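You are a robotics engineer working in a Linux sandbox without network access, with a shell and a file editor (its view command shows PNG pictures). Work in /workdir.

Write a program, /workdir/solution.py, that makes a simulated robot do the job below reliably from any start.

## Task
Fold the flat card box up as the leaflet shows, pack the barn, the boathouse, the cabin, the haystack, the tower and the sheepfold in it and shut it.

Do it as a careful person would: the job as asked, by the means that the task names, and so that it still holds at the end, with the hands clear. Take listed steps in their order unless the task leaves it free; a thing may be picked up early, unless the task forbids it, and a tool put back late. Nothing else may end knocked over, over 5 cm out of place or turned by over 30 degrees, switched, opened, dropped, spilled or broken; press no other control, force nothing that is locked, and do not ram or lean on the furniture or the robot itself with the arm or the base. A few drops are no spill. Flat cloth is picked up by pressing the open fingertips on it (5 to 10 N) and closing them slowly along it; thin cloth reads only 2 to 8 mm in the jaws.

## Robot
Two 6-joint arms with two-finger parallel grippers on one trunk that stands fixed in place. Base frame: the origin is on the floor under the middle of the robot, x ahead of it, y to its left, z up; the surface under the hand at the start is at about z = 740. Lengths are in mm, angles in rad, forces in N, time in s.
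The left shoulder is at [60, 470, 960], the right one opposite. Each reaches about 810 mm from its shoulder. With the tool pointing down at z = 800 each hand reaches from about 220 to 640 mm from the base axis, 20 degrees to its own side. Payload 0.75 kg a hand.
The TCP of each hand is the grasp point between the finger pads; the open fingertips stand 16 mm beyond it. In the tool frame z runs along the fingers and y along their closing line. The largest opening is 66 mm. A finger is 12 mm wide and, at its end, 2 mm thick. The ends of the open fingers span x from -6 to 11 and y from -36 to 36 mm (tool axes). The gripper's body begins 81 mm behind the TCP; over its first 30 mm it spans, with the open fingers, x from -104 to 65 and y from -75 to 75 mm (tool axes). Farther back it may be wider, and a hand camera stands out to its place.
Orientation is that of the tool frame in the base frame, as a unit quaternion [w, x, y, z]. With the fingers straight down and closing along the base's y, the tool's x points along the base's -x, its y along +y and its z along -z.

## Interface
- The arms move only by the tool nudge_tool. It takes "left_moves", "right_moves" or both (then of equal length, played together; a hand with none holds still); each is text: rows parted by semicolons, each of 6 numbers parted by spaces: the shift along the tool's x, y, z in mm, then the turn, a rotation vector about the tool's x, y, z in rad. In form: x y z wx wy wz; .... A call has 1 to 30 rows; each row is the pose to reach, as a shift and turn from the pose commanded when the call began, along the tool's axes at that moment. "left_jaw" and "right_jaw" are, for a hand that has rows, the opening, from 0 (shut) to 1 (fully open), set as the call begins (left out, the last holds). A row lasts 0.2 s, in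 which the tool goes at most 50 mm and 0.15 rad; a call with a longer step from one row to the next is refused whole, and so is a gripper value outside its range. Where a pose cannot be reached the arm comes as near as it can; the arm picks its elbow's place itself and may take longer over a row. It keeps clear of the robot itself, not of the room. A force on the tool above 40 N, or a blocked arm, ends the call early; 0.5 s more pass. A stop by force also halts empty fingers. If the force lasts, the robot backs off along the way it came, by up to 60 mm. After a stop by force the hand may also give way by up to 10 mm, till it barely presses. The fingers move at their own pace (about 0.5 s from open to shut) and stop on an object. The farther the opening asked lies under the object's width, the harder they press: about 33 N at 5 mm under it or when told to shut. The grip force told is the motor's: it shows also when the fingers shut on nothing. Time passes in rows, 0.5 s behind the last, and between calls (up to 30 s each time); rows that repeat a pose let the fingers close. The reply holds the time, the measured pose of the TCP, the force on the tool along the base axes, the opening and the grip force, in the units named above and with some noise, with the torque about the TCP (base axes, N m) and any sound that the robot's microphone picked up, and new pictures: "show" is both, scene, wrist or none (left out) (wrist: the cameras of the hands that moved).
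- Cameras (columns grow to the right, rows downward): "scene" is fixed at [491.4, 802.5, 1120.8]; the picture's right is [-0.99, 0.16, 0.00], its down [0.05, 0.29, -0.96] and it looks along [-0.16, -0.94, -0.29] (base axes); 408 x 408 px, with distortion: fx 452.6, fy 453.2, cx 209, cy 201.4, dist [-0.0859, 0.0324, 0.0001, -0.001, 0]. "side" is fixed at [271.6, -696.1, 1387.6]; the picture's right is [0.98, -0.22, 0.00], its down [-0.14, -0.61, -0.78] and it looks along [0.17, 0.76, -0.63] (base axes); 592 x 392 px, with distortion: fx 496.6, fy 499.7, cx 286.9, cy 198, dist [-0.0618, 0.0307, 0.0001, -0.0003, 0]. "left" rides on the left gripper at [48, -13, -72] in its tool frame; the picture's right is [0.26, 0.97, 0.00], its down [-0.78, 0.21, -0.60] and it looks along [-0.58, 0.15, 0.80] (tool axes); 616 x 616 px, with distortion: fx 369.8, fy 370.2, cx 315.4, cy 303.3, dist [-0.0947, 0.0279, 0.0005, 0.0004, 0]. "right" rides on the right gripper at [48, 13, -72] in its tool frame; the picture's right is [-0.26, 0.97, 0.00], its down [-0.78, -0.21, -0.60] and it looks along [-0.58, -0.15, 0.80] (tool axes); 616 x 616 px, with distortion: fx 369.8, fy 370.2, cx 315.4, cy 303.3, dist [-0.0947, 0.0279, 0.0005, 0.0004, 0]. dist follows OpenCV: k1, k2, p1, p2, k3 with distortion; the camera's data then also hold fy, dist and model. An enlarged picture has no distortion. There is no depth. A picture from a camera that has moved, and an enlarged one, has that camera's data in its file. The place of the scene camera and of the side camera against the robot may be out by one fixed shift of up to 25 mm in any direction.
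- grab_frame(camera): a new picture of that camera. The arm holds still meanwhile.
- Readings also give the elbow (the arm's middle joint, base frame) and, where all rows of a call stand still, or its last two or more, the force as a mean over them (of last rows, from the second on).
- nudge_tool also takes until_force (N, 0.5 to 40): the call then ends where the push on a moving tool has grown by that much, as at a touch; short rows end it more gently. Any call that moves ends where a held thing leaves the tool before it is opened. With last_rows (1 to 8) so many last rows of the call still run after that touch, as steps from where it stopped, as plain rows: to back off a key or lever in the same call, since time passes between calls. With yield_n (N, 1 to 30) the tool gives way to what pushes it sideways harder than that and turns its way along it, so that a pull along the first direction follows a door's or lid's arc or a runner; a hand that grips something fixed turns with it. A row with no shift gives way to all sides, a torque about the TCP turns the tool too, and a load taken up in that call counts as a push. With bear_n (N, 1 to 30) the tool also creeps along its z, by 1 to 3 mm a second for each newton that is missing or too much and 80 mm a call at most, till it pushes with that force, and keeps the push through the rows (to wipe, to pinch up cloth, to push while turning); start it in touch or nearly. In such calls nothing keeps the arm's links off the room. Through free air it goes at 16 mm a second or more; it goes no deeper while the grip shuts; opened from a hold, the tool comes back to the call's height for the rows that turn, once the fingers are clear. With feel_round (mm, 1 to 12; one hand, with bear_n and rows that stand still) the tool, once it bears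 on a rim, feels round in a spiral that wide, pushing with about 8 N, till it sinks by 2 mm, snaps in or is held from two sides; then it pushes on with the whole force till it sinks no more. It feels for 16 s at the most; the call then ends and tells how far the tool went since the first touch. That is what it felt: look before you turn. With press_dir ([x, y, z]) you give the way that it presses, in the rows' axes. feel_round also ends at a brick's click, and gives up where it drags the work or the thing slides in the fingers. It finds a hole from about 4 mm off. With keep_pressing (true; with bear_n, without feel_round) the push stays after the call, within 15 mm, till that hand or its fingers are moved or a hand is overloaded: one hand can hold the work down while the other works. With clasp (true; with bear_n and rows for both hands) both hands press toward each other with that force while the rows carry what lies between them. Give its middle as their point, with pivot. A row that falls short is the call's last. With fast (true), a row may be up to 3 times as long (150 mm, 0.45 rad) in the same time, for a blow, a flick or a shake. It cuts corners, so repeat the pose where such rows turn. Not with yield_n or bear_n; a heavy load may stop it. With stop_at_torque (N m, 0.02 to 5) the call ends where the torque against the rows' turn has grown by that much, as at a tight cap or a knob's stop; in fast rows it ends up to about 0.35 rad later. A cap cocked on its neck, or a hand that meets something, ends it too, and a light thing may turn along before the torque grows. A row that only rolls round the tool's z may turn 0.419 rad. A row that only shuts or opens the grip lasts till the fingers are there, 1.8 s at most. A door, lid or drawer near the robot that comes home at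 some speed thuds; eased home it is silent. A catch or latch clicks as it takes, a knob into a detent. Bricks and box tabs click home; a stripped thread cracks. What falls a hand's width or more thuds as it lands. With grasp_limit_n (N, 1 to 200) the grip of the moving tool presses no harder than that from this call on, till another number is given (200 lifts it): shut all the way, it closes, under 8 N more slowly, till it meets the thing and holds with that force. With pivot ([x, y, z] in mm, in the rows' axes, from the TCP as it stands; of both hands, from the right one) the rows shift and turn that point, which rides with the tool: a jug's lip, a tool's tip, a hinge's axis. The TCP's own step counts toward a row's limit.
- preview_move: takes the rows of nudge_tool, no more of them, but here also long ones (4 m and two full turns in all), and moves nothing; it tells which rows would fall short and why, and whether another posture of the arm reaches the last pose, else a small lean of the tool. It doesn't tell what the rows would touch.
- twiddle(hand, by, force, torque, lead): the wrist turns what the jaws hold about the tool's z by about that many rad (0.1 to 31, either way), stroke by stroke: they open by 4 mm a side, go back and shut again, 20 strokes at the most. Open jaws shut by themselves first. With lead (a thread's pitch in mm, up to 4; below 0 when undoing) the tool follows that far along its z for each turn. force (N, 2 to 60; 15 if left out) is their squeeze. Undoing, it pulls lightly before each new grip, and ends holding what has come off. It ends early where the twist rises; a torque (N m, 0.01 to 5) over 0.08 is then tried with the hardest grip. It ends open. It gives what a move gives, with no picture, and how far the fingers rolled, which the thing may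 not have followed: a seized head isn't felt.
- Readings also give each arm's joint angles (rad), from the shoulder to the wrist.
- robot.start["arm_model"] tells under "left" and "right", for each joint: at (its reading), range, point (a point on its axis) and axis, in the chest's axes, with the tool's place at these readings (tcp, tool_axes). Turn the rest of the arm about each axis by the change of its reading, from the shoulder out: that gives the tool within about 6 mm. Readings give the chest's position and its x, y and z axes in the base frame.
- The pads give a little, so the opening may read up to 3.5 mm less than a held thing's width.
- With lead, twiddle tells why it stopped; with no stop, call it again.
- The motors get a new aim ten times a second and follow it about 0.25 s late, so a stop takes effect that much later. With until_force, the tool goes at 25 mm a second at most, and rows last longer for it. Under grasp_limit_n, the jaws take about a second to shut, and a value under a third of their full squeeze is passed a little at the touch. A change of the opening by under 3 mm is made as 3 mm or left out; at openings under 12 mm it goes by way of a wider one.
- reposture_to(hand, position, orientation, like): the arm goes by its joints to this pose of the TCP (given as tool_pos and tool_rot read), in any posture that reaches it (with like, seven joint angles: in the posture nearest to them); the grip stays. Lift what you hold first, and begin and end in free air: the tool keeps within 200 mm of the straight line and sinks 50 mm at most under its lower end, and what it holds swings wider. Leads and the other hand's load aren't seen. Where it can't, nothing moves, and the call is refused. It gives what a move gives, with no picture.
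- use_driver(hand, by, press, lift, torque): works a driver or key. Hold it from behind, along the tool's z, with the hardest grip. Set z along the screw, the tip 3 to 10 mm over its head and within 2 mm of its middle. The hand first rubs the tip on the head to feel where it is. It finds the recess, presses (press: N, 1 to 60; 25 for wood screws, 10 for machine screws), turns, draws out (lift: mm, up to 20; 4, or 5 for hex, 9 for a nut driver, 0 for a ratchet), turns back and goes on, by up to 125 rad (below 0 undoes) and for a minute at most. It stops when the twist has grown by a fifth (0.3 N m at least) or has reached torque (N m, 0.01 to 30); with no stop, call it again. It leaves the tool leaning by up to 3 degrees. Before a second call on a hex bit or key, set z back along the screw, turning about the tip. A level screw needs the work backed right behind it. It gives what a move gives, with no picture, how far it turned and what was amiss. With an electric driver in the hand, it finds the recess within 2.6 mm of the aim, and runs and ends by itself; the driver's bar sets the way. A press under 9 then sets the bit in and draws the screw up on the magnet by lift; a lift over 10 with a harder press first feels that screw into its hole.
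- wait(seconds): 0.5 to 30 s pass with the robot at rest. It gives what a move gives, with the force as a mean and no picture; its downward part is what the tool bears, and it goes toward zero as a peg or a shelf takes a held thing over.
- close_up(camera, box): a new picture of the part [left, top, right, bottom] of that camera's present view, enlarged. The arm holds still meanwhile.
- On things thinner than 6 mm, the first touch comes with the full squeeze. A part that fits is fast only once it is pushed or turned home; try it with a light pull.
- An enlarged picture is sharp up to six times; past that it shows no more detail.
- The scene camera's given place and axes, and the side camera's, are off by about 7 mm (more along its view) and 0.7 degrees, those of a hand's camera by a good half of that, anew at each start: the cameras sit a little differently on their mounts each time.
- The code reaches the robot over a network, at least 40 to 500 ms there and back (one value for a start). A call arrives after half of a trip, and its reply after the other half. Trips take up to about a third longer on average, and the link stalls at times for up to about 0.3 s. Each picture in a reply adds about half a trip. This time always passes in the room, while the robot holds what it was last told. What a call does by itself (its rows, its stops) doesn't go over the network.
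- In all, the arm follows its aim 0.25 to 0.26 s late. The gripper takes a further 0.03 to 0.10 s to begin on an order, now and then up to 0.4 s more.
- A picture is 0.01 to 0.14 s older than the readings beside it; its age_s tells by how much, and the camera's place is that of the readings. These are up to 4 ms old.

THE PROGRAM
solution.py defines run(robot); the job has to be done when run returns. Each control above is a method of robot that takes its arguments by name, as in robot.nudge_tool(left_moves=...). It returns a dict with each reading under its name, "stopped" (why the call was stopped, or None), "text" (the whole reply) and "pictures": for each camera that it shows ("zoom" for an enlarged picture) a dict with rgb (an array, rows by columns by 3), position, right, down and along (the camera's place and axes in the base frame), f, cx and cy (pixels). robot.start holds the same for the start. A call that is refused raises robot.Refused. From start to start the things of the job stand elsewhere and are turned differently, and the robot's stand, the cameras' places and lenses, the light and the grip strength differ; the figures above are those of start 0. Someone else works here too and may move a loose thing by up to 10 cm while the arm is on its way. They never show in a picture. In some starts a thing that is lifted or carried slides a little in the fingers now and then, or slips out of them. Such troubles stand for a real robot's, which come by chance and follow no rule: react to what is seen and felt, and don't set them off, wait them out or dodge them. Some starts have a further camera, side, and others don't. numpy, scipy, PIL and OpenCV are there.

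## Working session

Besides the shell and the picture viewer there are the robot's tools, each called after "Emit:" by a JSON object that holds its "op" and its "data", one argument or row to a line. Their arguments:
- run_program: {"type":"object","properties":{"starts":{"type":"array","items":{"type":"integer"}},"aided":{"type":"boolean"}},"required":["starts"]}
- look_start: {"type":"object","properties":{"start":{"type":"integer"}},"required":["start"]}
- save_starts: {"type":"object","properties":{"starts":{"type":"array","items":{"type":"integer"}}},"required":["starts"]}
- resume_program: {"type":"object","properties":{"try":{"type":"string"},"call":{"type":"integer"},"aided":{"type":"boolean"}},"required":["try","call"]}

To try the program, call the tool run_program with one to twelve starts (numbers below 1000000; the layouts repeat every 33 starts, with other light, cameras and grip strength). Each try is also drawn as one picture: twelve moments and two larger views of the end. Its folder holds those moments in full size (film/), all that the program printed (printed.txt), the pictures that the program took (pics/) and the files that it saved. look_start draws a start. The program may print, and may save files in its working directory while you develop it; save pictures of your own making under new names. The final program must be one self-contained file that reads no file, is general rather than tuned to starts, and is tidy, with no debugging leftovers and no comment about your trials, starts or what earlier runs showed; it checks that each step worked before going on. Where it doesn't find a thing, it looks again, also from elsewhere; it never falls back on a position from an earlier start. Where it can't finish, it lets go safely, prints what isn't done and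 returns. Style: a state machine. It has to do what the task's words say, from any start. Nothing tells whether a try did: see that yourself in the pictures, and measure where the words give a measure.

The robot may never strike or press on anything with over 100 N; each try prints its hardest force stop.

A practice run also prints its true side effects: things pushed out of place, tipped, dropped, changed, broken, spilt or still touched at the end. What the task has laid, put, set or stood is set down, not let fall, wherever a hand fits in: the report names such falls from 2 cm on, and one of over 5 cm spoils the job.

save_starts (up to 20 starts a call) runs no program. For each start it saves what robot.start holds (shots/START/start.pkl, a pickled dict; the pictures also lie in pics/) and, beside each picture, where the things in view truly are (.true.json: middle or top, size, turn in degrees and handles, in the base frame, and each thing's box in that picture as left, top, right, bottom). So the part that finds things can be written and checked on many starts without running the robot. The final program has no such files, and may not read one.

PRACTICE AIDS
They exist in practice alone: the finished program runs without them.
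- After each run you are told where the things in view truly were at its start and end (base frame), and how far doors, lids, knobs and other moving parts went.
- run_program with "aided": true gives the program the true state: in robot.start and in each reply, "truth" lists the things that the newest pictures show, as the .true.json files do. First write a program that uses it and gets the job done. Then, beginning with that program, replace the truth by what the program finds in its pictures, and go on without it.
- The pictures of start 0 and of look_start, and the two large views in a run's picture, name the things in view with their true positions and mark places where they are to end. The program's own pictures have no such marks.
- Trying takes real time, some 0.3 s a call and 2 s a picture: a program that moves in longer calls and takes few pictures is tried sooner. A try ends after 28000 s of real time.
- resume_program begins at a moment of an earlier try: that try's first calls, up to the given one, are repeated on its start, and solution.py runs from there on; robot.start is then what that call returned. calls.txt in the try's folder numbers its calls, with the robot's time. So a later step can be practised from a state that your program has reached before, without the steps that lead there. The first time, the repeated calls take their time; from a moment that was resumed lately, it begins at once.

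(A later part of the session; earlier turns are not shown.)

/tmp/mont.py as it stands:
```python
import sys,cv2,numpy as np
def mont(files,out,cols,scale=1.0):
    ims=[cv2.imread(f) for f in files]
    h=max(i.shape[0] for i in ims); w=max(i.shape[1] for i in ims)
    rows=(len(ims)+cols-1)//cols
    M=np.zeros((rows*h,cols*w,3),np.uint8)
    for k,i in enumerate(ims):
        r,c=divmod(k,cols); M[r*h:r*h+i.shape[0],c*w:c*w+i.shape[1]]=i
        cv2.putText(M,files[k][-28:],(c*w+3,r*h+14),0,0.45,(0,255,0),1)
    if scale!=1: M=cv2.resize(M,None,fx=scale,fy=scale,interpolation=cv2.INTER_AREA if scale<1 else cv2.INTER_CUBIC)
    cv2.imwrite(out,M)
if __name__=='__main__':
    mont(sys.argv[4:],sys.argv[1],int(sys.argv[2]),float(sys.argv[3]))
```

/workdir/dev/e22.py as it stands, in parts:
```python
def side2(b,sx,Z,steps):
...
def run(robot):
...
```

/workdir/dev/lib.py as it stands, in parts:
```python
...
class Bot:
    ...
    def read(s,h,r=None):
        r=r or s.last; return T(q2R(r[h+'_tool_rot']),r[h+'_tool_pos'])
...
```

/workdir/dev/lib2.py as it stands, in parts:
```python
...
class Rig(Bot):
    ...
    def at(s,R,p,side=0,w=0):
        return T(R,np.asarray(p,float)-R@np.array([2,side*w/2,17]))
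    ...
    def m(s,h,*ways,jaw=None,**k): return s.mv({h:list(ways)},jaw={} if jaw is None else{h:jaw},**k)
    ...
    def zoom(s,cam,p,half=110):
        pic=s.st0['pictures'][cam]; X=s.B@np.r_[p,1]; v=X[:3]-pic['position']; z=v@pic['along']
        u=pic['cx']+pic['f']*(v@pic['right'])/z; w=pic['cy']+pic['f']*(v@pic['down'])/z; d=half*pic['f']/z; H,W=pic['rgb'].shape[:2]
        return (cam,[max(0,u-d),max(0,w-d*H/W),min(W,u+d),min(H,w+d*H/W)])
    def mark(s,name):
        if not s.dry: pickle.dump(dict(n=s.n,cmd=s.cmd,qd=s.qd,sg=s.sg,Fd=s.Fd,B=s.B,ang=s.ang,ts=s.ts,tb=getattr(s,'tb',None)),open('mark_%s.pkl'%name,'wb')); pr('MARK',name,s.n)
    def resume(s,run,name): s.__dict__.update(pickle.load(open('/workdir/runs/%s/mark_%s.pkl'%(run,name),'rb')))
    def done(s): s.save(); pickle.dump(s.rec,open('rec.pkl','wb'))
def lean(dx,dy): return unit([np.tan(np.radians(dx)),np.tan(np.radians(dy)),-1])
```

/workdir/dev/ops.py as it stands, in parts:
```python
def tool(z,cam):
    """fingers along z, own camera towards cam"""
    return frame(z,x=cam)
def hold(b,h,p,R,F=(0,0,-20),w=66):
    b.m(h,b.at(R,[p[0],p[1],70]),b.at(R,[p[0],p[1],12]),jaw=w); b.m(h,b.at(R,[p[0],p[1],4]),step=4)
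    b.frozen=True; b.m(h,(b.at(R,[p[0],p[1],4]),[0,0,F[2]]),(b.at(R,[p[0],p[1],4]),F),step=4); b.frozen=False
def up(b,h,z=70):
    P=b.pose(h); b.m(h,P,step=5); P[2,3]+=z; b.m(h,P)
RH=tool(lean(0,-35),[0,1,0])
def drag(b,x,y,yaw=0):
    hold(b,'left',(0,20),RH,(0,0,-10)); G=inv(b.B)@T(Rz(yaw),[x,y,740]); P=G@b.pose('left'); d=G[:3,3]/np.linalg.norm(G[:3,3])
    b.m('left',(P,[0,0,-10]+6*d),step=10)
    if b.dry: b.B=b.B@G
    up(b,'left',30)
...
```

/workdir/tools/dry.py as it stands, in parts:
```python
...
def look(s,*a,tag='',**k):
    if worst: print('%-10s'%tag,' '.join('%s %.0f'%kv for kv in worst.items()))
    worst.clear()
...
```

```bash
cd /workdir; ls dev tools; wc -l dev/*.py
```

```text
dev:
e1.py
e10.py
e11.py
e12.py
e13.py
e14.py
e15.py
e16.py
e17.py
e18.py
e19.py
e2.py
e20.py
e21.py
e22.py
e3.py
e4.py
e5.py
e6.py
e7.py
e8.py
e9.py
lib.py
lib2.py
model.py
ops.py

tools:
clear.py
common.py
dry.py
flatfit.py
mont.py
rec.py
srch.py
   21 dev/e1.py
   22 dev/e10.py
   17 dev/e11.py
    8 dev/e12.py
   12 dev/e13.py
   21 dev/e14.py
    7 dev/e15.py
   15 dev/e16.py
   12 dev/e17.py
   15 dev/e18.py
   13 dev/e19.py
   28 dev/e2.py
   18 dev/e20.py
   10 dev/e21.py
   21 dev/e22.py
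   19 dev/e3.py
   16 dev/e4.py
   21 dev/e5.py
   21 dev/e6.py
   28 dev/e7.py
   26 dev/e8.py
   18 dev/e9.py
  110 dev/lib.py
   73 dev/lib2.py
   26 dev/model.py
   67 dev/ops.py
  665 total
```

```bash
cd /workdir; cat dev/lib.py dev/model.py
```

```text
import time, pickle
import numpy as np, cv2
from scipy.spatial.transform import Rotation as Rot
np.set_printoptions(precision=1, suppress=True, linewidth=200)
def q2R(q): return Rot.from_quat([q[1],q[2],q[3],q[0]]).as_matrix()
def R2q(R):
    q=Rot.from_matrix(R).as_quat(); return [float(q[3]),float(q[0]),float(q[1]),float(q[2])]
def rv(v): return Rot.from_rotvec(np.asarray(v,float)).as_matrix()
def vr(R): return Rot.from_matrix(R).as_rotvec()
def T(R=None,p=None):
    M=np.eye(4)
    if R is not None: M[:3,:3]=R
    if p is not None: M[:3,3]=p
    return M
def inv(M): return T(M[:3,:3].T,-M[:3,:3].T@M[:3,3])
def Rz(d): return rv([0,0,np.radians(d)])
def Ry(d): return rv([0,np.radians(d),0])
def Rx(d): return rv([np.radians(d),0,0])
DOWN=np.diag([-1.,1,-1])
def unit(v): v=np.asarray(v,float); return v/np.linalg.norm(v)
def frame(z,y=None,x=None):
    z=unit(z)
    if y is not None:
        y=unit(np.asarray(y,float)-z*(z@y)); x=np.cross(y,z)
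    else:
        x=unit(np.asarray(x,float)-z*(z@x)); y=np.cross(z,x)
    return np.column_stack([x,y,z])
def interp(A,B,s):
    return T(A[:3,:3]@rv(s*vr(A[:3,:3].T@B[:3,:3])),A[:3,3]*(1-s)+B[:3,3]*s)
J=[0,1,3,4,5,6]
class Unreachable(Exception): pass
def _rz(a): c,s=np.cos(a),np.sin(a); return np.array([[c,-s,0],[s,c,0],[0,0,1.]])
def _ry(a): c,s=np.cos(a),np.sin(a); return np.array([[c,0,s],[0,1.,0],[-s,0,c]])
class Kin:
    def __init__(s,m,chest=0):
        s.m=np.sign(m['axis'][0][2]); s.rng=np.array(m['range'])[J]; s.base=np.array([60,-470*s.m,960.])
        s.L1=np.hypot(60,300); s.a0=np.arctan2(60,300); s.L2=300; s.L3=199.8
    def fk(s,q,full=False):
        R1=_rz(s.m*q[0]); el=s.base+s.L1*(R1@_ry(q[1]+s.a0))[:,2]; R3=R1@_ry(q[1]+q[2]); w=el+s.L2*R3[:,2]
        R4=R3@_rz(s.m*q[3]); R=R4@_ry(q[4])@_rz(s.m*q[5]); A=T(R,w+s.L3*R[:,2])
        if not full: return A
        ax=np.array([[0,0,s.m],R1[:,1],R1[:,1],s.m*R3[:,2],R4[:,1],s.m*R[:,2]]); pt=np.array([s.base,s.base,el,w,w,w])
        return A,np.vstack([np.cross(ax,A[:3,3]-pt).T,ax.T]),pt
    def ik(s,G,q0=None):
        v=G[:3,3]-s.L3*G[:3,2]-s.base; d=np.linalg.norm(v); e=max(0,d-603); d=min(d,603)
        b=np.arccos(np.clip((d*d-s.L1**2-s.L2**2)/(2*s.L1*s.L2),-1,1))
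        q2=np.arctan2(np.hypot(v[0],v[1]),v[2])-np.arctan2(s.L2*np.sin(b),s.L1+s.L2*np.cos(b))-s.a0; q3=b+s.a0; az=np.arctan2(v[1],v[0])
        W=(_rz(az)@_ry(q2+q3)).T@G[:3,:3]
        q=np.array([s.m*az,q2,q3,s.m*np.arctan2(W[1,2],W[0,2]),np.arccos(np.clip(W[2,2],-1,1)),s.m*np.arctan2(W[2,1],-W[2,0])])
        e+=200*np.abs(q-np.clip(q,s.rng[:,0]+.02,s.rng[:,1]-.02)).sum()
        return q,e
class Bot:
    def __init__(s,robot):
        s.r=robot; s.last=robot.start; s.log=[]; s.n=0
        st=s.st0=robot.start if 'scene' in robot.start.get('pictures',{}) else pickle.load(open('/workdir/shots/19/start.pkl','rb'))
        s.kin={h:Kin(st['arm_model'][h]) for h in('left','right')}
        s.cmd={h:s.read(h) for h in('left','right')}
    def read(s,h,r=None):
        r=r or s.last; return T(q2R(r[h+'_tool_rot']),r[h+'_tool_pos'])
    def q(s,h): return np.array(s.last[h+'_joint angles'])[J]
    def f(s,h): return np.array(s.last[h+'_ft_force'])
    def call(s,name,**k):
        r=getattr(s.r,name)(**k); s.n+=1
        if 'left_tool_pos' in r: s.last=r
        if r.get('stopped'): print('STOP',r['stopped'])
        return r
    def rows(s,h,poses):
        C=inv(s.cmd[h]); out=[]
        for P in poses:
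            D=C@P; out.append(' '.join('%.2f'%v for v in D[:3,3])+' '+' '.join('%.4f'%v for v in vr(D[:3,:3])))
        return ';'.join(out)
    def path(s,paths,jaw={},step=30,ang=0.12,hold=0,**k):
        """paths: hand -> list of way poses (equal lengths)"""
        hs=list(paths); seq={h:[] for h in hs}; cur={h:s.cmd[h] for h in hs}
        for i in range(len(paths[hs[0]])):
            n=max(max(np.linalg.norm(paths[h][i][:3,3]-cur[h][:3,3])/step,np.linalg.norm(vr(cur[h][:3,:3].T@paths[h][i][:3,:3]))/ang) for h in hs)
            n=max(1,int(np.ceil(n)))
            for h in hs:
                seq[h]+=[interp(cur[h],paths[h][i],(j+1)/n) for j in range(n)]; cur[h]=paths[h][i]
        for h in hs: seq[h]+=[seq[h][-1]]*hold
        N=len(seq[hs[0]])
        for i in range(0,N,30):
            a=dict(k)
            if i+30<N: a.pop('show',None)
            for h in hs:
                a[h+'_moves']=s.rows(h,seq[h][i:i+30])
                if h in jaw and i==0: a[h+'_jaw']=jaw[h]
            r=s.call('nudge_tool',**a)
            for h in hs: s.cmd[h]=seq[h][i:i+30][-1]
            if r.get('stopped'):
                for h in hs: s.cmd[h]=s.read(h)
                break
        return r
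    def go(s,h,P,jaw=None,**k):
        return s.path({h:[P]},jaw={} if jaw is None else {h:jaw},**k)
    def repost(s,h,P,like=None):
        k={} if like is None else dict(like=[float(v) for v in np.insert(like,2,0)])
        r=s.call('reposture_to',hand=h,position=[float(v) for v in P[:3,3]],orientation=R2q(P[:3,:3]),**k); s.cmd[h]=P.copy(); return r
    def snap(s,cam,tag='',box=None):
        r=s.r.grab_frame(camera=cam) if box is None else s.r.close_up(camera=cam,box=[int(b) for b in box])
        pic=list(r['pictures'].values())[0]; s.n+=1
        s.log.append(dict(tag=tag,cam=cam,pic=pic,truth=r.get('truth'),last={k:v for k,v in s.last.items() if k not in('pictures','truth')},cmd=dict(s.cmd),reply={k:v for k,v in r.items() if k not in('pictures','truth')}))
        return r
    def save(s,name='log.pkl'): pickle.dump(s.log,open(name,'wb'))
def things(r):
    t=r['truth']
    if isinstance(t,dict):
        if 'things' in t: t=t['things']
        else: t=[x for v in t.values() for x in (v['things'] if isinstance(v,dict) else v)]
    return {x['name'].replace('flat card box ',''):x for x in t}
# name: parent, hinge point (flat), axis, outline (flat, counter-clockwise or not)
def _mir(p): return [(-x,y) for x,y in p][::-1]
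def _sym(p): return p+_mir(p)
_SIDE=[(81.5,-73.4),(130.5,-73.4),(130.5,73.4),(81.5,73.4)]
_FE=[(84.8,-73.4),(84.8,-132.8),(118.6,-132.8),(128.6,-112.7),(128.6,-73.4)]
_BE=[(84.8,73.4),(128.6,73.4),(128.6,110.2),(118.5,130.2),(84.8,130.2)]
_WG=[(77,132.4),(87.1,134.8),(98.1,144),(108.8,159.3),(118,177.5),(118,246.7),(77,263)]
PANELS={'floor':(None,(0,0),(1,0),_sym([(81.5,-76.5),(81.5,76.5)])),
 'RS':('floor',(81.5,0),(0,-1),_SIDE),'LS':('floor',(-81.5,0),(0,1),_mir(_SIDE)),
 'RFE':('RS',(106.6,-73.4),(-1,0),_FE),'LFE':('LS',(-106.6,-73.4),(-1,0),_mir(_FE)),
 'RBE':('RS',(106.6,73.4),(1,0),_BE),'LBE':('LS',(-106.6,73.4),(1,0),_mir(_BE)),
 'FW':('floor',(0,-76.5),(-1,0),_sym([(82.9,-125.6),(82.9,-82),(81.5,-76.5)])),
 'WT':('FW',(0,-125.6),(-1,0),_sym([(78.7,-132.4),(78.7,-125.6)])),
 'IW':('WT',(0,-132.4),(-1,0),_sym([(26,-179),(28,-182),(59,-182),(61,-179),(75.9,-179),(78.7,-132.4)])),
 'BW':('floor',(0,76.5),(1,0),_sym([(81.4,76.5),(81.4,125.7)])),
 'lid':('BW',(0,125.7),(1,0),_sym([(77,125.7),(77,268.6)])),
 'RLW':('lid',(77,197.3),(0,-1),_WG),'LLW':('lid',(-77,197.3),(0,1),_mir(_WG)),
 'LF':('lid',(0,268.6),(1,0),_sym([(72.7,268.6),(60.5,310.2)]))}
def panel_poses(ang):
    out={}
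    for n,(par,p,ax,_) in PANELS.items():
        if par is None: out[n]=np.eye(4); continue
        R=cv2.Rodrigues(np.radians(ang.get(n,0.))*np.array([ax[0],ax[1],0.]))[0]; c=np.array([p[0],p[1],1.5])
        out[n]=out[par]@T(R,c-R@c)
    return out
def onp(n,ang,x,y,z=1.5): return (panel_poses(ang)[n]@np.array([x,y,z,1.]))[:3]
```

```bash
cd /workdir; cat dev/lib2.py dev/ops.py dev/e22.py
```

```text
OUT=open('o.txt','w')
def pr(*a): print(*a,file=OUT,flush=True)
CAL={19:dict(left=[-1.36,-1.28,1.44,3.97,-1.19,-0.6],right=[-2.25,-0.25,0.3,4.73,0.91,-2.84],box=(369,-51,1.7))}
KP=np.array([127,260,230,40,130,15.])
DZ={'left':-3.5,'right':1.5}
class Rig(Bot):
    frozen=False; dry=False
    def wid(s,h): return s.last[h+'_gripper_width']
    def __init__(s,robot,start=19):
        Bot.__init__(s,robot); c=CAL[start]
        s.dq={h:np.radians(c[h]) for h in('left','right')}; s.B=T(Rz(c['box'][2]),[c['box'][0],c['box'][1],740])
        s.sg={h:np.zeros(6) for h in s.dq}; s.qd={h:s.qt(h) for h in s.dq}; s.Fd={h:np.zeros(3) for h in s.dq}; s.rec=[]; s.ang={}; s.ts={'left':0,'right':0}
        s.w={h:s.last[h+'_gripper_width'] for h in s.dq}
    def qt(s,h): return s.kin[h].ik(s.read(h),s.q(h))[0]+s.dq[h]
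    def Bh(s,h): return T(None,[0,0,-DZ[h]])@s.B
    def pose(s,h): return inv(s.Bh(h))@s.kin[h].fk(s.qt(h))
    def tip(s,h,side=0):
        return (s.pose(h)@np.array([2,side*s.wid(h)/2,17,1]))[:3]
    def at(s,R,p,side=0,w=0):
        return T(R,np.asarray(p,float)-R@np.array([2,side*w/2,17]))
    def lag(s,h,q):
        A,_,pt=s.kin[h].fk(q,True); r=np.linalg.norm((0.5*(A[:3,3]+pt[3])-pt[1])[:2]); up=np.clip(1.25+(r-430)/130*0.75,1,2.2)
        g=s.sg[h]; f=np.array([.15,(up+.75)/2,.42,.15,.3,.15]); b=np.array([0,-(up-.75)/2,0,0,0,0])
        return np.radians(b+f*g)
    def plan(s,h,poses,forces):
        K=s.kin[h]; out=[]
        for P,F in zip(poses,forces):
            q,e=K.ik(s.Bh(h)@P,s.qd[h])
            if e>0.5: s.done(); raise Unreachable('%s %s %.1f %s'%(h,P[:3,3],e,np.degrees(q)))
            s.sg[h]=s.sg[h] if s.frozen else np.clip(s.sg[h]+(q-s.qd[h])/np.radians(0.08),-1,1); s.qd[h]=q
            Jm=K.fk(q,True)[1]; d=Jm[:3].T@(s.B[:3,:3]@F)/1000/KP
            out.append(K.fk(q-s.dq[h]+s.lag(h,q)+d))
        return out
    def mv(s,ways,jaw={},step=20,ang=0.1,hold=0,**k):
        """ways: hand -> list of pose or (pose,force), box frame"""
        hs=list(ways); seq={h:[] for h in hs}; fs={h:[] for h in hs}; cur={h:inv(s.Bh(h))@s.kin[h].fk(s.qd[h]) for h in hs}
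        for i in range(len(ways[hs[0]])):
            tg={h:ways[h][i] if isinstance(ways[h][i],tuple) else(ways[h][i],np.zeros(3)) for h in hs}
            n=max(max(np.linalg.norm(tg[h][0][:3,3]-cur[h][:3,3])/step,np.linalg.norm(vr(cur[h][:3,:3].T@tg[h][0][:3,:3]))/ang,np.linalg.norm(tg[h][1]-s.Fd[h])/2) for h in hs)
            n=max(1,int(np.ceil(n)))
            for h in hs:
                F=np.array(tg[h][1],float)
                seq[h]+=[interp(cur[h],tg[h][0],(j+1)/n) for j in range(n)]; fs[h]+=[s.Fd[h]+(F-s.Fd[h])*(j+1)/n for j in range(n)]
                cur[h]=tg[h][0]; s.Fd[h]=F
        r=s.path({h:s.plan(h,seq[h],fs[h]) for h in hs},jaw={h:j/66 for h,j in jaw.items()},step=48,ang=0.145,hold=hold,**k)
        if r.get('stopped'):
            for h in s.dq: s.cmd[h]=s.read(h); s.qd[h]=s.qt(h); s.Fd[h]=np.zeros(3)
        s.rec.append((dict(s.cmd),dict(s.qd),{k:v for k,v in s.last.items() if k not in('pictures','truth')}))
        return r
    def m(s,h,*ways,jaw=None,**k): return s.mv({h:list(ways)},jaw={} if jaw is None else{h:jaw},**k)
    def look(s,*cams,tag='',upd=True):
        o={}; ab=lambda n:''.join(w[0] for w in n.split()).upper() if ' ' in n else n; TH={}
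        for c in cams:
            r=s.snap(c,tag) if isinstance(c,str) else s.snap(c[0],tag,c[1]); th=things(r)
            TH.update({ab(n):t for n,t in th.items() if 'now' in t})
            if 'flat card box' in th: s.tb=th['flat card box']
        o={n:t['now'] for n,t in TH.items()}; s.ang.update(o); PP=panel_poses(s.ang); A=[[0,0,1.5]]; W=[s.tb['centre']]
        for n,t in TH.items():
            par=PANELS[n][0]
            if par=='floor' or (par in o and (PANELS[par][0]=='floor' or PANELS[par][0] in o)): A.append((PP[par]@np.r_[PANELS[n][1],1.5,1])[:3]); W.append(t['pivot'])
        A=np.array(A,float)[:,:2]; W=np.array(W,float)[:,:2]; a=A-A.mean(0); w=W-W.mean(0); y0=np.radians(s.tb['yaw'])
        yaw=np.arctan2((a[:,0]*w[:,1]-a[:,1]*w[:,0]).sum()+3000*np.sin(y0),(a*w).sum()+3000*np.cos(y0)); R=Rz(np.degrees(yaw))
        if upd and s.tb['tilt']<3: s.B=T(R,np.r_[W.mean(0)-R[:2,:2]@A.mean(0),740])
        pr(tag,' '.join('%s=%.0f'%(n,a) for n,a in sorted(o.items()) if abs(a)>0.6),'| box %.0f %.0f %.1f'%(*s.B[:2,3],np.degrees(yaw)),'t%d'%s.tb['tilt'] if s.tb['tilt'] else '',*['|%s %.0f %.0f %.0f f %.0f %.0f %.0f'%(h[0].upper(),*s.tip(h,s.ts[h]),*s.f(h)) for h in('left','right')])
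    def zoom(s,cam,p,half=110):
        pic=s.st0['pictures'][cam]; X=s.B@np.r_[p,1]; v=X[:3]-pic['position']; z=v@pic['along']
        u=pic['cx']+pic['f']*(v@pic['right'])/z; w=pic['cy']+pic['f']*(v@pic['down'])/z; d=half*pic['f']/z; H,W=pic['rgb'].shape[:2]
        return (cam,[max(0,u-d),max(0,w-d*H/W),min(W,u+d),min(H,w+d*H/W)])
    def mark(s,name):
        if not s.dry: pickle.dump(dict(n=s.n,cmd=s.cmd,qd=s.qd,sg=s.sg,Fd=s.Fd,B=s.B,ang=s.ang,ts=s.ts,tb=getattr(s,'tb',None)),open('mark_%s.pkl'%name,'wb')); pr('MARK',name,s.n)
    def resume(s,run,name): s.__dict__.update(pickle.load(open('/workdir/runs/%s/mark_%s.pkl'%(run,name),'rb')))
    def done(s): s.save(); pickle.dump(s.rec,open('rec.pkl','wb'))
def lean(dx,dy): return unit([np.tan(np.radians(dx)),np.tan(np.radians(dy)),-1])
def tool(z,cam):
    """fingers along z, own camera towards cam"""
    return frame(z,x=cam)
def hold(b,h,p,R,F=(0,0,-20),w=66):
    b.m(h,b.at(R,[p[0],p[1],70]),b.at(R,[p[0],p[1],12]),jaw=w); b.m(h,b.at(R,[p[0],p[1],4]),step=4)
    b.frozen=True; b.m(h,(b.at(R,[p[0],p[1],4]),[0,0,F[2]]),(b.at(R,[p[0],p[1],4]),F),step=4); b.frozen=False
def up(b,h,z=70):
    P=b.pose(h); b.m(h,P,step=5); P[2,3]+=z; b.m(h,P)
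RH=tool(lean(0,-35),[0,1,0])
def drag(b,x,y,yaw=0):
    hold(b,'left',(0,20),RH,(0,0,-10)); G=inv(b.B)@T(Rz(yaw),[x,y,740]); P=G@b.pose('left'); d=G[:3,3]/np.linalg.norm(G[:3,3])
    b.m('left',(P,[0,0,-10]+6*d),step=10)
    if b.dry: b.B=b.B@G
    up(b,'left',30)
def hook(b,h,hinge,out,L,F=10,top=28,tilt=15,cam=None):
    """crease the panel that reaches L from hinge along out"""
    out=np.array(out,float); z=np.array([0,0,1.]); hinge=np.array([hinge[0],hinge[1],0.]); t=np.radians(tilt)
    R=frame(-out*np.sin(t)-z*np.cos(t),x=cam); side=int(np.sign(R[:,1]@out)); b.ts[h]=side; at=lambda p:b.at(R,p,side,66)
    b.m(h,at(hinge+out*(L+10)+70*z),at(hinge+out*(L+6)+8*z),jaw=66); b.m(h,at(hinge+out*(L+5)),step=3); b.frozen=True
    b.m(h,(at(hinge+out*(L-.5)),-F*out),step=3); b.frozen=False; w=[]
    for a in np.radians(np.linspace(0,top,7)[1:]):
        u=out*np.cos(a)+z*np.sin(a); n=z*np.cos(a)-out*np.sin(a); w.append((at(hinge+(L-.5)*u),-F*u+min(4,a*12)*n))
    b.m(h,*w,step=3,hold=8); return R,side
def fold(b,h,hinge,out,L,R,side,a0,a1,r=37,Z='side',wait=0,back=35):
    out=np.array(out,float); z=np.array([0,0,1.]); hinge=np.array([hinge[0],hinge[1],1.5]); at=lambda p:b.at(R,p,side,66)
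    U=lambda a:out*np.cos(np.radians(a))+z*np.sin(np.radians(a)); N=lambda a:U(a+90); dn=R[:,2]
    def P(a):
        k=np.clip((a-45)/35,0,1); return (1-k)*(hinge+L*U(a)-1.5*N(a)+min(11,L*U(a)[2]-2)*dn)+k*(hinge+r*U(a)-1.5*N(a))
    if a0<30: b.m(h,at(hinge+out*(L+12)+15*z),at(hinge+out*(L+6)+1*z),step=6)
    w=[(at(P(a)),4*N(a)-(3*U(a) if a<50 else 0)) for a in np.linspace(a0,a1,int((a1-a0)/7)+2)]
    b.m(h,*w,step=5,hold=2)
    if wait: b.call('wait',seconds=wait)
    b.look(Z,tag='push%d w%d'%(a1,wait))
    b.m(h,*[at(P(a)) for a in np.linspace(a1-10,back,6)],step=8)

def side(b,sx,Z):
    hg=(sx*81.5,-50); o=(sx,0,0); R,sd=hook(b,'right',hg,o,49,F=12,tilt=13,cam=(0,1,0)); b.look(Z,tag='hook')
    fold(b,'right',hg,o,49,R,sd,12,150,Z=Z,wait=8,back=70); up(b,'right',45); b.look(Z,tag='rel')
def ear(b,h,sx,sy,a1,Z,ly=0,r=44,z=24,flip=1):
    n='RS' if sx>0 else 'LS'; A=b.ang.get(n,84); b.ts[h]=0
    def P(a,A,z=z):
        d=np.array([-sx*np.sin(np.radians(a)),sy*np.cos(np.radians(a)),0]); p=np.array([sx*(81.5+z/np.tan(np.radians(A))),sy*73.4,z])+r*d
        return b.at(tool([0,0,-1],flip*d),p)
    b.m(h,T(None,[0,0,60])@P(0,A),P(0,A),jaw=40); b.m(h,P(0,A),jaw=7)
    b.m(h,*[P(a,A+(88-A)*min(1,a/30)) for a in np.linspace(0,a1,15)[1:]],step=8,ang=0.14); b.call('wait',seconds=8); b.look(Z,tag='ear%d'%a1)
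    b.m(h,*[P(a,86) for a in np.linspace(a1,82,6)[1:]],step=8,ang=0.14); b.m(h,P(82,86),T(None,[0,0,60])@P(82,86),jaw=25); b.look(Z,tag='rel')
def touch(b,h,at,p,sd,deep=5):
    """press the tip on the surface at p (z of p = expected); corrects DZ; leaves friction frozen"""
    p=np.array(p,float); z=np.array([0,0,1.]); b.m(h,at(p+3*z),step=4); b.m(h,at(p+1*z),step=2); b.frozen=True
    for i in range(3):
        b.m(h,at(p-deep*z),step=3,hold=1); e=b.tip(h,sd)[2]-p[2]; DZ[h]-=e; pr('touch %.1f'%e,b.f(h))
        if e>2.5-deep: break
def hook2(b,h,hinge,out,L,F=12,tops=(28,),tilt=13,cam=None,N=6,Z=None,step=3):
    out=np.array(out,float); z=np.array([0,0,1.]); hinge=np.array([hinge[0],hinge[1],0.]); t=np.radians(tilt)
    R=frame(-out*np.sin(t)-z*np.cos(t),x=cam); side=int(np.sign(R[:,1]@out)); b.ts[h]=side; at=lambda p:b.at(R,p,side,66)
    b.m(h,at(hinge+out*(L+10)+max(b.tip(h,side)[2],15)*z),at(hinge+out*(L+6)+10*z),jaw=66); touch(b,h,at,hinge+out*(L+5),side)
    b.m(h,(at(hinge+out*(L-.5)),-F*out-N*z),step=3); b.frozen=False; a0=0
    if Z: b.look(*Z,tag='edge')
    for top in tops:
        w=[]
        for a in np.radians(np.linspace(a0,top,int((top-a0)/4.7)+2)[1:]):
            u=out*np.cos(a)+z*np.sin(a); n=z*np.cos(a)-out*np.sin(a); w.append((at(hinge+(L-.5)*u),-F*u+min(3,a*12)*n))
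        b.m(h,*w,step=step); a0=top
        if Z: b.look(*Z,tag='a%d'%top)
    return R,side
def snd(r): return [l for l in r['text'].split('\n') if not any(k in l for k in('left_','right_','chest','time','joints allow','stops so'))]
def azi(a): return np.array([np.cos(np.radians(a)),np.sin(np.radians(a)),0])
def side2(b,sx,Z,steps):
    hg=(sx*81.5,-50); o=(sx,0,0); R,sd=hook2(b,'right',hg,o,49,F=8,tops=(34,),cam=(0,1,0)); b.call('wait',seconds=1.5); b.look(Z,tag='hook')
    out=np.array(o,float); z=np.array([0,0,1.]); hinge=np.array([hg[0],hg[1],1.5]); at=lambda p:b.at(R,p,sd,66); L=49; r=38
    U=lambda a:out*np.cos(np.radians(a))+z*np.sin(np.radians(a)); N=lambda a:U(a+90); dn=R[:,2]
    def P(a):
        k=np.clip((a-45)/35,0,1); return (1-k)*(hinge+L*U(a)-1.5*N(a)+min(11,L*U(a)[2]-2)*dn)+k*(hinge+r*U(a)-1.5*N(a))
    b.m('right',at(hinge+out*(L+10)+22*z),at(hinge+out*(L+6)+1*z),step=6); a0=12
    for a1,wt in steps:
        b.m('right',*[(at(P(a)),4*N(a)-(3*U(a) if a<50 else 0)) for a in np.linspace(a0,a1,int((a1-a0)/7)+2)],step=5,hold=2); a0=a1
        if wt: b.call('wait',seconds=wt)
        b.look(Z,tag='push%d'%a1)
    b.m('right',*[at(P(a)) for a in np.linspace(a1-10,70,6)],step=8); up(b,'right',45); b.look(Z,tag='rel')
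def run(robot):
    b=Rig(robot)
    drag(b,390,-30,10); b.look('side',tag='drag')
    hold(b,'left',(18,52),RH,(-4,0,-20),w=50); b.look('side',tag='hold'); b.mark('held'); side2(b,-1,b.zoom('side',[-100,-30,20],100),[(150,0),(160,0),(170,0),(178,8)])
    b.m('right',b.at(tool(lean(0,20),(0,1,0)),[40,-120,120])); up(b,'left',30)
    drag(b,335,-30); b.look('side',tag='drag')
    hold(b,'left',(-18,52),RH,(4,0,-20),w=50); b.look('side',tag='hold'); side2(b,1,b.zoom('side',[100,-30,20],100),[(150,0),(165,25)])
    up(b,'left',20); hold(b,'left',(0,105),RH,(0,0,-16),w=66); b.look('side',tag='hold'); b.mark('sides')
    b.done()
```

```bash
cd /workdir; cat dev/e16.py dev/e18.py dev/e20.py; cat o.sh mk.sh; ls runs | tail -5; ls v | head -30; cat runs/039_start19/o.txt
```

```text
def run(robot):
    b=Rig(robot); b.resume('022_start19','ears')
    Z=b.zoom('side',[0,-90,30],150)
    up(b,'left',15); hold(b,'left',(0,68),RH,(0,-4,-20))
    o=(0,-1,0); R,sd=hook2(b,'right',(0,-120),o,59,F=6.5,tops=(10,20,28,36,44),cam=(-1,0,0),Z=[Z]); b.call('wait',seconds=2); b.look(Z,tag='hook')
    t=lambda y,z,l=13:b.at(frame(lean(0,l),x=(-1,0,0)),[0,y,z],sd,66)
    b.m('right',t(-185,38),t(-189,12,25),t(-184,3,30),step=6); b.look(Z,tag='rel')
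    b.m('right',t(-168,4,30),t(-160,22,30),t(-148,40,30),step=5); b.look(Z,tag='p1')
    b.m('right',t(-130,54,30),t(-110,62,30),step=5); b.look(Z,tag='p1')
    b.m('right',t(-92,64,30),step=5); b.call('wait',seconds=3); b.look(Z,tag='p1')
    b.m('right',t(-120,58,30),t(-175,50,30),t(-170,6,30),step=8); b.look(Z,tag='rel'); b.mark('p1')
    b.m('right',t(-127,6,30),t(-120,20,30),t(-112,30,30),t(-100,37,30),step=5); b.look(Z,tag='p2')
    b.m('right',t(-88,40,20),t(-75,40,10),step=5); b.call('wait',seconds=8); b.look(Z,tag='p2')
    b.m('right',t(-100,38),t(-125,30),step=8); up(b,'right',75); b.look(Z,tag='rel'); b.mark('fw')
    b.done()
def run(robot):
    b=Rig(robot); b.resume('037_start19','fw'); sd=-1
    Z=b.zoom('side',[0,-70,30],120)
    up(b,'left',15); hold(b,'left',(0,105),RH,(0,-3,-18))
    t=lambda y,z,l,w=56:b.at(frame(lean(0,l),x=(-1,0,0)),[0,y,z],sd,w)
    u=lambda y,z,l,w=56:b.at(frame(lean(0,l),x=(-1,0,0)),[0,y,z],-sd,w)
    b.m('right',t(-135,110,13,66),t(-195,100,30),jaw=56); b.m('right',u(-150,80,35)); b.look(Z,tag='s')
    b.m('right',u(-115,84,35),u(-80,92,35),u(-55,89,32),step=5); b.look(Z,tag='r')
    b.m('right',u(-39,75,20),u(-33,63,8),u(-31,52,0),step=5); b.look(Z,tag='r')
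    b.m('right',u(-31,36,0),step=5); b.look(Z,tag='r'); b.mark('r')
    for y,z,w in((-83,30,46),(-79,24,37),(-78,20,28),(-78,17,19)):
        r=b.m('right',t(y,z,0,w),jaw=w,step=3,grasp_limit_n=20,hold=2); b.look(Z,tag='w%d'%w); pr(b.wid('right'),b.last['right_gripper_force'],snd(r))
    r=b.m('right',t(-78,17,0,9),jaw=0,hold=15); pr(b.wid('right'),b.last['right_gripper_force'],snd(r)); b.look(Z,tag='shut'); b.mark('shut')
    b.m('right',b.pose('right')); b.m('right',b.pose('right'),jaw=25,hold=3); b.look(Z,tag='open'); b.mark('open')
    b.done()
def run(robot):
    b=Rig(robot); b.resume('030_start19','fw'); sd=-1; X=28
    Z=b.zoom('side',[0,-70,30],100)
    up(b,'left',15); hold(b,'left',(0,105),RH,(0,-3,-18))
    R=lambda l,k=25:Ry(k)@frame(lean(0,l),x=(-1,0,0))
    t=lambda y,z,l,w=52,k=25:b.at(R(l,k),[X,y,z],sd,w)
    u=lambda y,z,l,w=52,k=25:b.at(R(l,k),[X,y,z],-sd,w)
    b.m('right',t(-135,110,13,66,0),t(-170,100,30,k=0),jaw=52); b.m('right',u(-130,84,35,k=0))
    b.m('right',u(-110,85,35,k=0),u(-80,91,35,k=5),u(-53,87,32,k=10),u(-42,76,20,k=18),u(-38,66,8),u(-37,57,0),u(-37,42,0),step=5); b.look(Z,tag='r')
    for y,z,w in((-84,36,44),(-79,30,36),(-78,24,28),(-78,20,19)):
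        b.m('right',t(y,z,0,w),jaw=w,step=3,grasp_limit_n=20); pr(b.wid('right'),b.last['right_gripper_force'],b.tip('right',sd),b.f('right'))
    r=b.m('right',t(-78,22,0,9),jaw=0,hold=12); pr(b.wid('right'),b.last['right_gripper_force'],snd(r)); b.look(Z,tag='shut')
    RL=frame(lean(12,-30),x=azi(135)); up(b,'left',60); b.m('left',b.at(RL,[-45,0,90]),b.at(RL,[-45,-71,70]),jaw=0); b.m('left',b.at(RL,[-45,-71,60]),step=3); b.look(Z,tag='over'); b.mark('over')
    for F in(5,12,20,28):
        r=b.m('left',(b.at(RL,[-45,-71,53]),[0,0,-F]),step=3,hold=3); pr(b.wid('right'),snd(r)); b.look(Z,tag='F%d'%F)
    b.mark('pressed')
    up(b,'left',20); b.m('right',b.pose('right')); b.m('right',b.pose('right'),jaw=30,hold=3); b.look(Z,tag='open')
    b.done()
#!/bin/bash
cd /workdir; d=$(ls -d runs/* | tail -1); echo $d; head -${4:-45} $d/o.txt | sed -e "${SED:-s,x,x,}" | cut -c1-220
python3 tools/mont.py v/a.png ${1:-4} ${2:-0.7} $(ls $d/pics/*.png | grep -v /000_ | tail -${3:-12})
#!/bin/bash
cd /workdir; out=""; for f in "$@"; do out="$out dev/$f.py"; done; cat $out > solution.py; python3 -m py_compile solution.py
035_start19
036_start19
037_start19
038_start19
039_start19
a.png
drag  | box 392 -31 4.6  |L 5 26 34 f 2 -3 -2 |R -23 -134 223 f -0 -0 -0
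hold  | box 392 -32 4.6  |L 20 52 5 f 6 -3 26 |R -23 -134 223 f -1 -0 0
MARK held 11
touch 0.6 [ -6.  -10.4  16.1]
hook  | box 393 -32 6.1  |L 20 52 5 f 4 0 24 |R -110 -53 27 f 1 -0 -2
push150  | box 393 -32 6.1  |L 19 52 5 f 4 1 24 |R -47 -54 18 f -3 -2 1
push160  | box 393 -32 6.0  |L 19 52 5 f 4 1 24 |R -46 -54 12 f -3 -3 0
push170  | box 393 -32 6.1  |L 19 52 5 f 4 0 25 |R -44 -54 4 f -2 -3 1
push178  | box 393 -32 6.1  |L 19 52 5 f 4 1 23 |R -43 -52 3 f -3 -4 4
rel  | box 392 -32 6.1  |L 19 52 5 f 4 2 24 |R -95 -52 78 f 0 -2 -1
drag  | box 342 -32 3.6  |L -15 19 33 f 3 -3 -2 |R 63 -123 119 f -2 -0 1
hold  | box 342 -32 3.5  |L -17 52 5 f -4 -1 19 |R 63 -122 119 f -1 -0 -0
```

View /workdir/start0/pics/000_side.png

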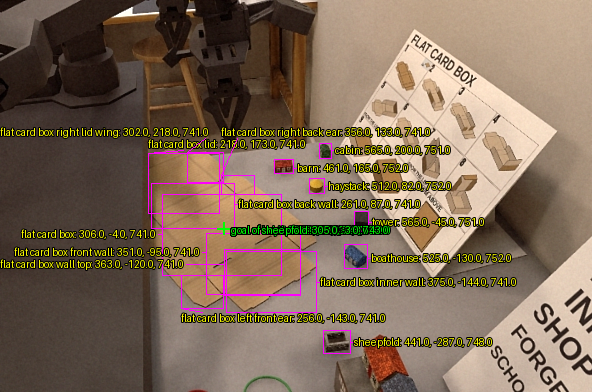

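```bash
cd /workdir; sed -i 's/max(b.tip(h,side)\[2\],15)\*z/np.clip(b.tip(h,side)[2],15,60)*z/' dev/ops.py
python3 - <<'E'
s=open('dev/e22.py').read()
i=s.index('def run')
open('dev/ops.py','a').write(s[:i].replace('F=8,','F=12,'))
open('dev/e23.py','w').write('''def run(robot):
    b=Rig(robot); b.resume('039_start19','held'); b.look('side')
    side2(b,-1,b.zoom('side',[-100,-30,20],100),[(150,0),(160,0),(170,0),(178,8)])
    b.m('right',b.at(tool(lean(0,20),(0,1,0)),[20,-120,100])); up(b,'left',30)
    drag(b,335,-30); b.look('side',tag='drag')
    hold(b,'left',(-18,52),RH,(4,0,-20),w=50); b.look('side',tag='hold'); b.mark('held'); side2(b,1,b.zoom('side',[100,-30,20],100),[(150,0),(165,25)])
    up(b,'left',20); hold(b,'left',(0,105),RH,(0,0,-16),w=66); b.look('side',tag='hold'); b.mark('sides')
    b.done()
''')
E
./mk.sh lib model lib2 ops e23
```

```text
(no output)
```

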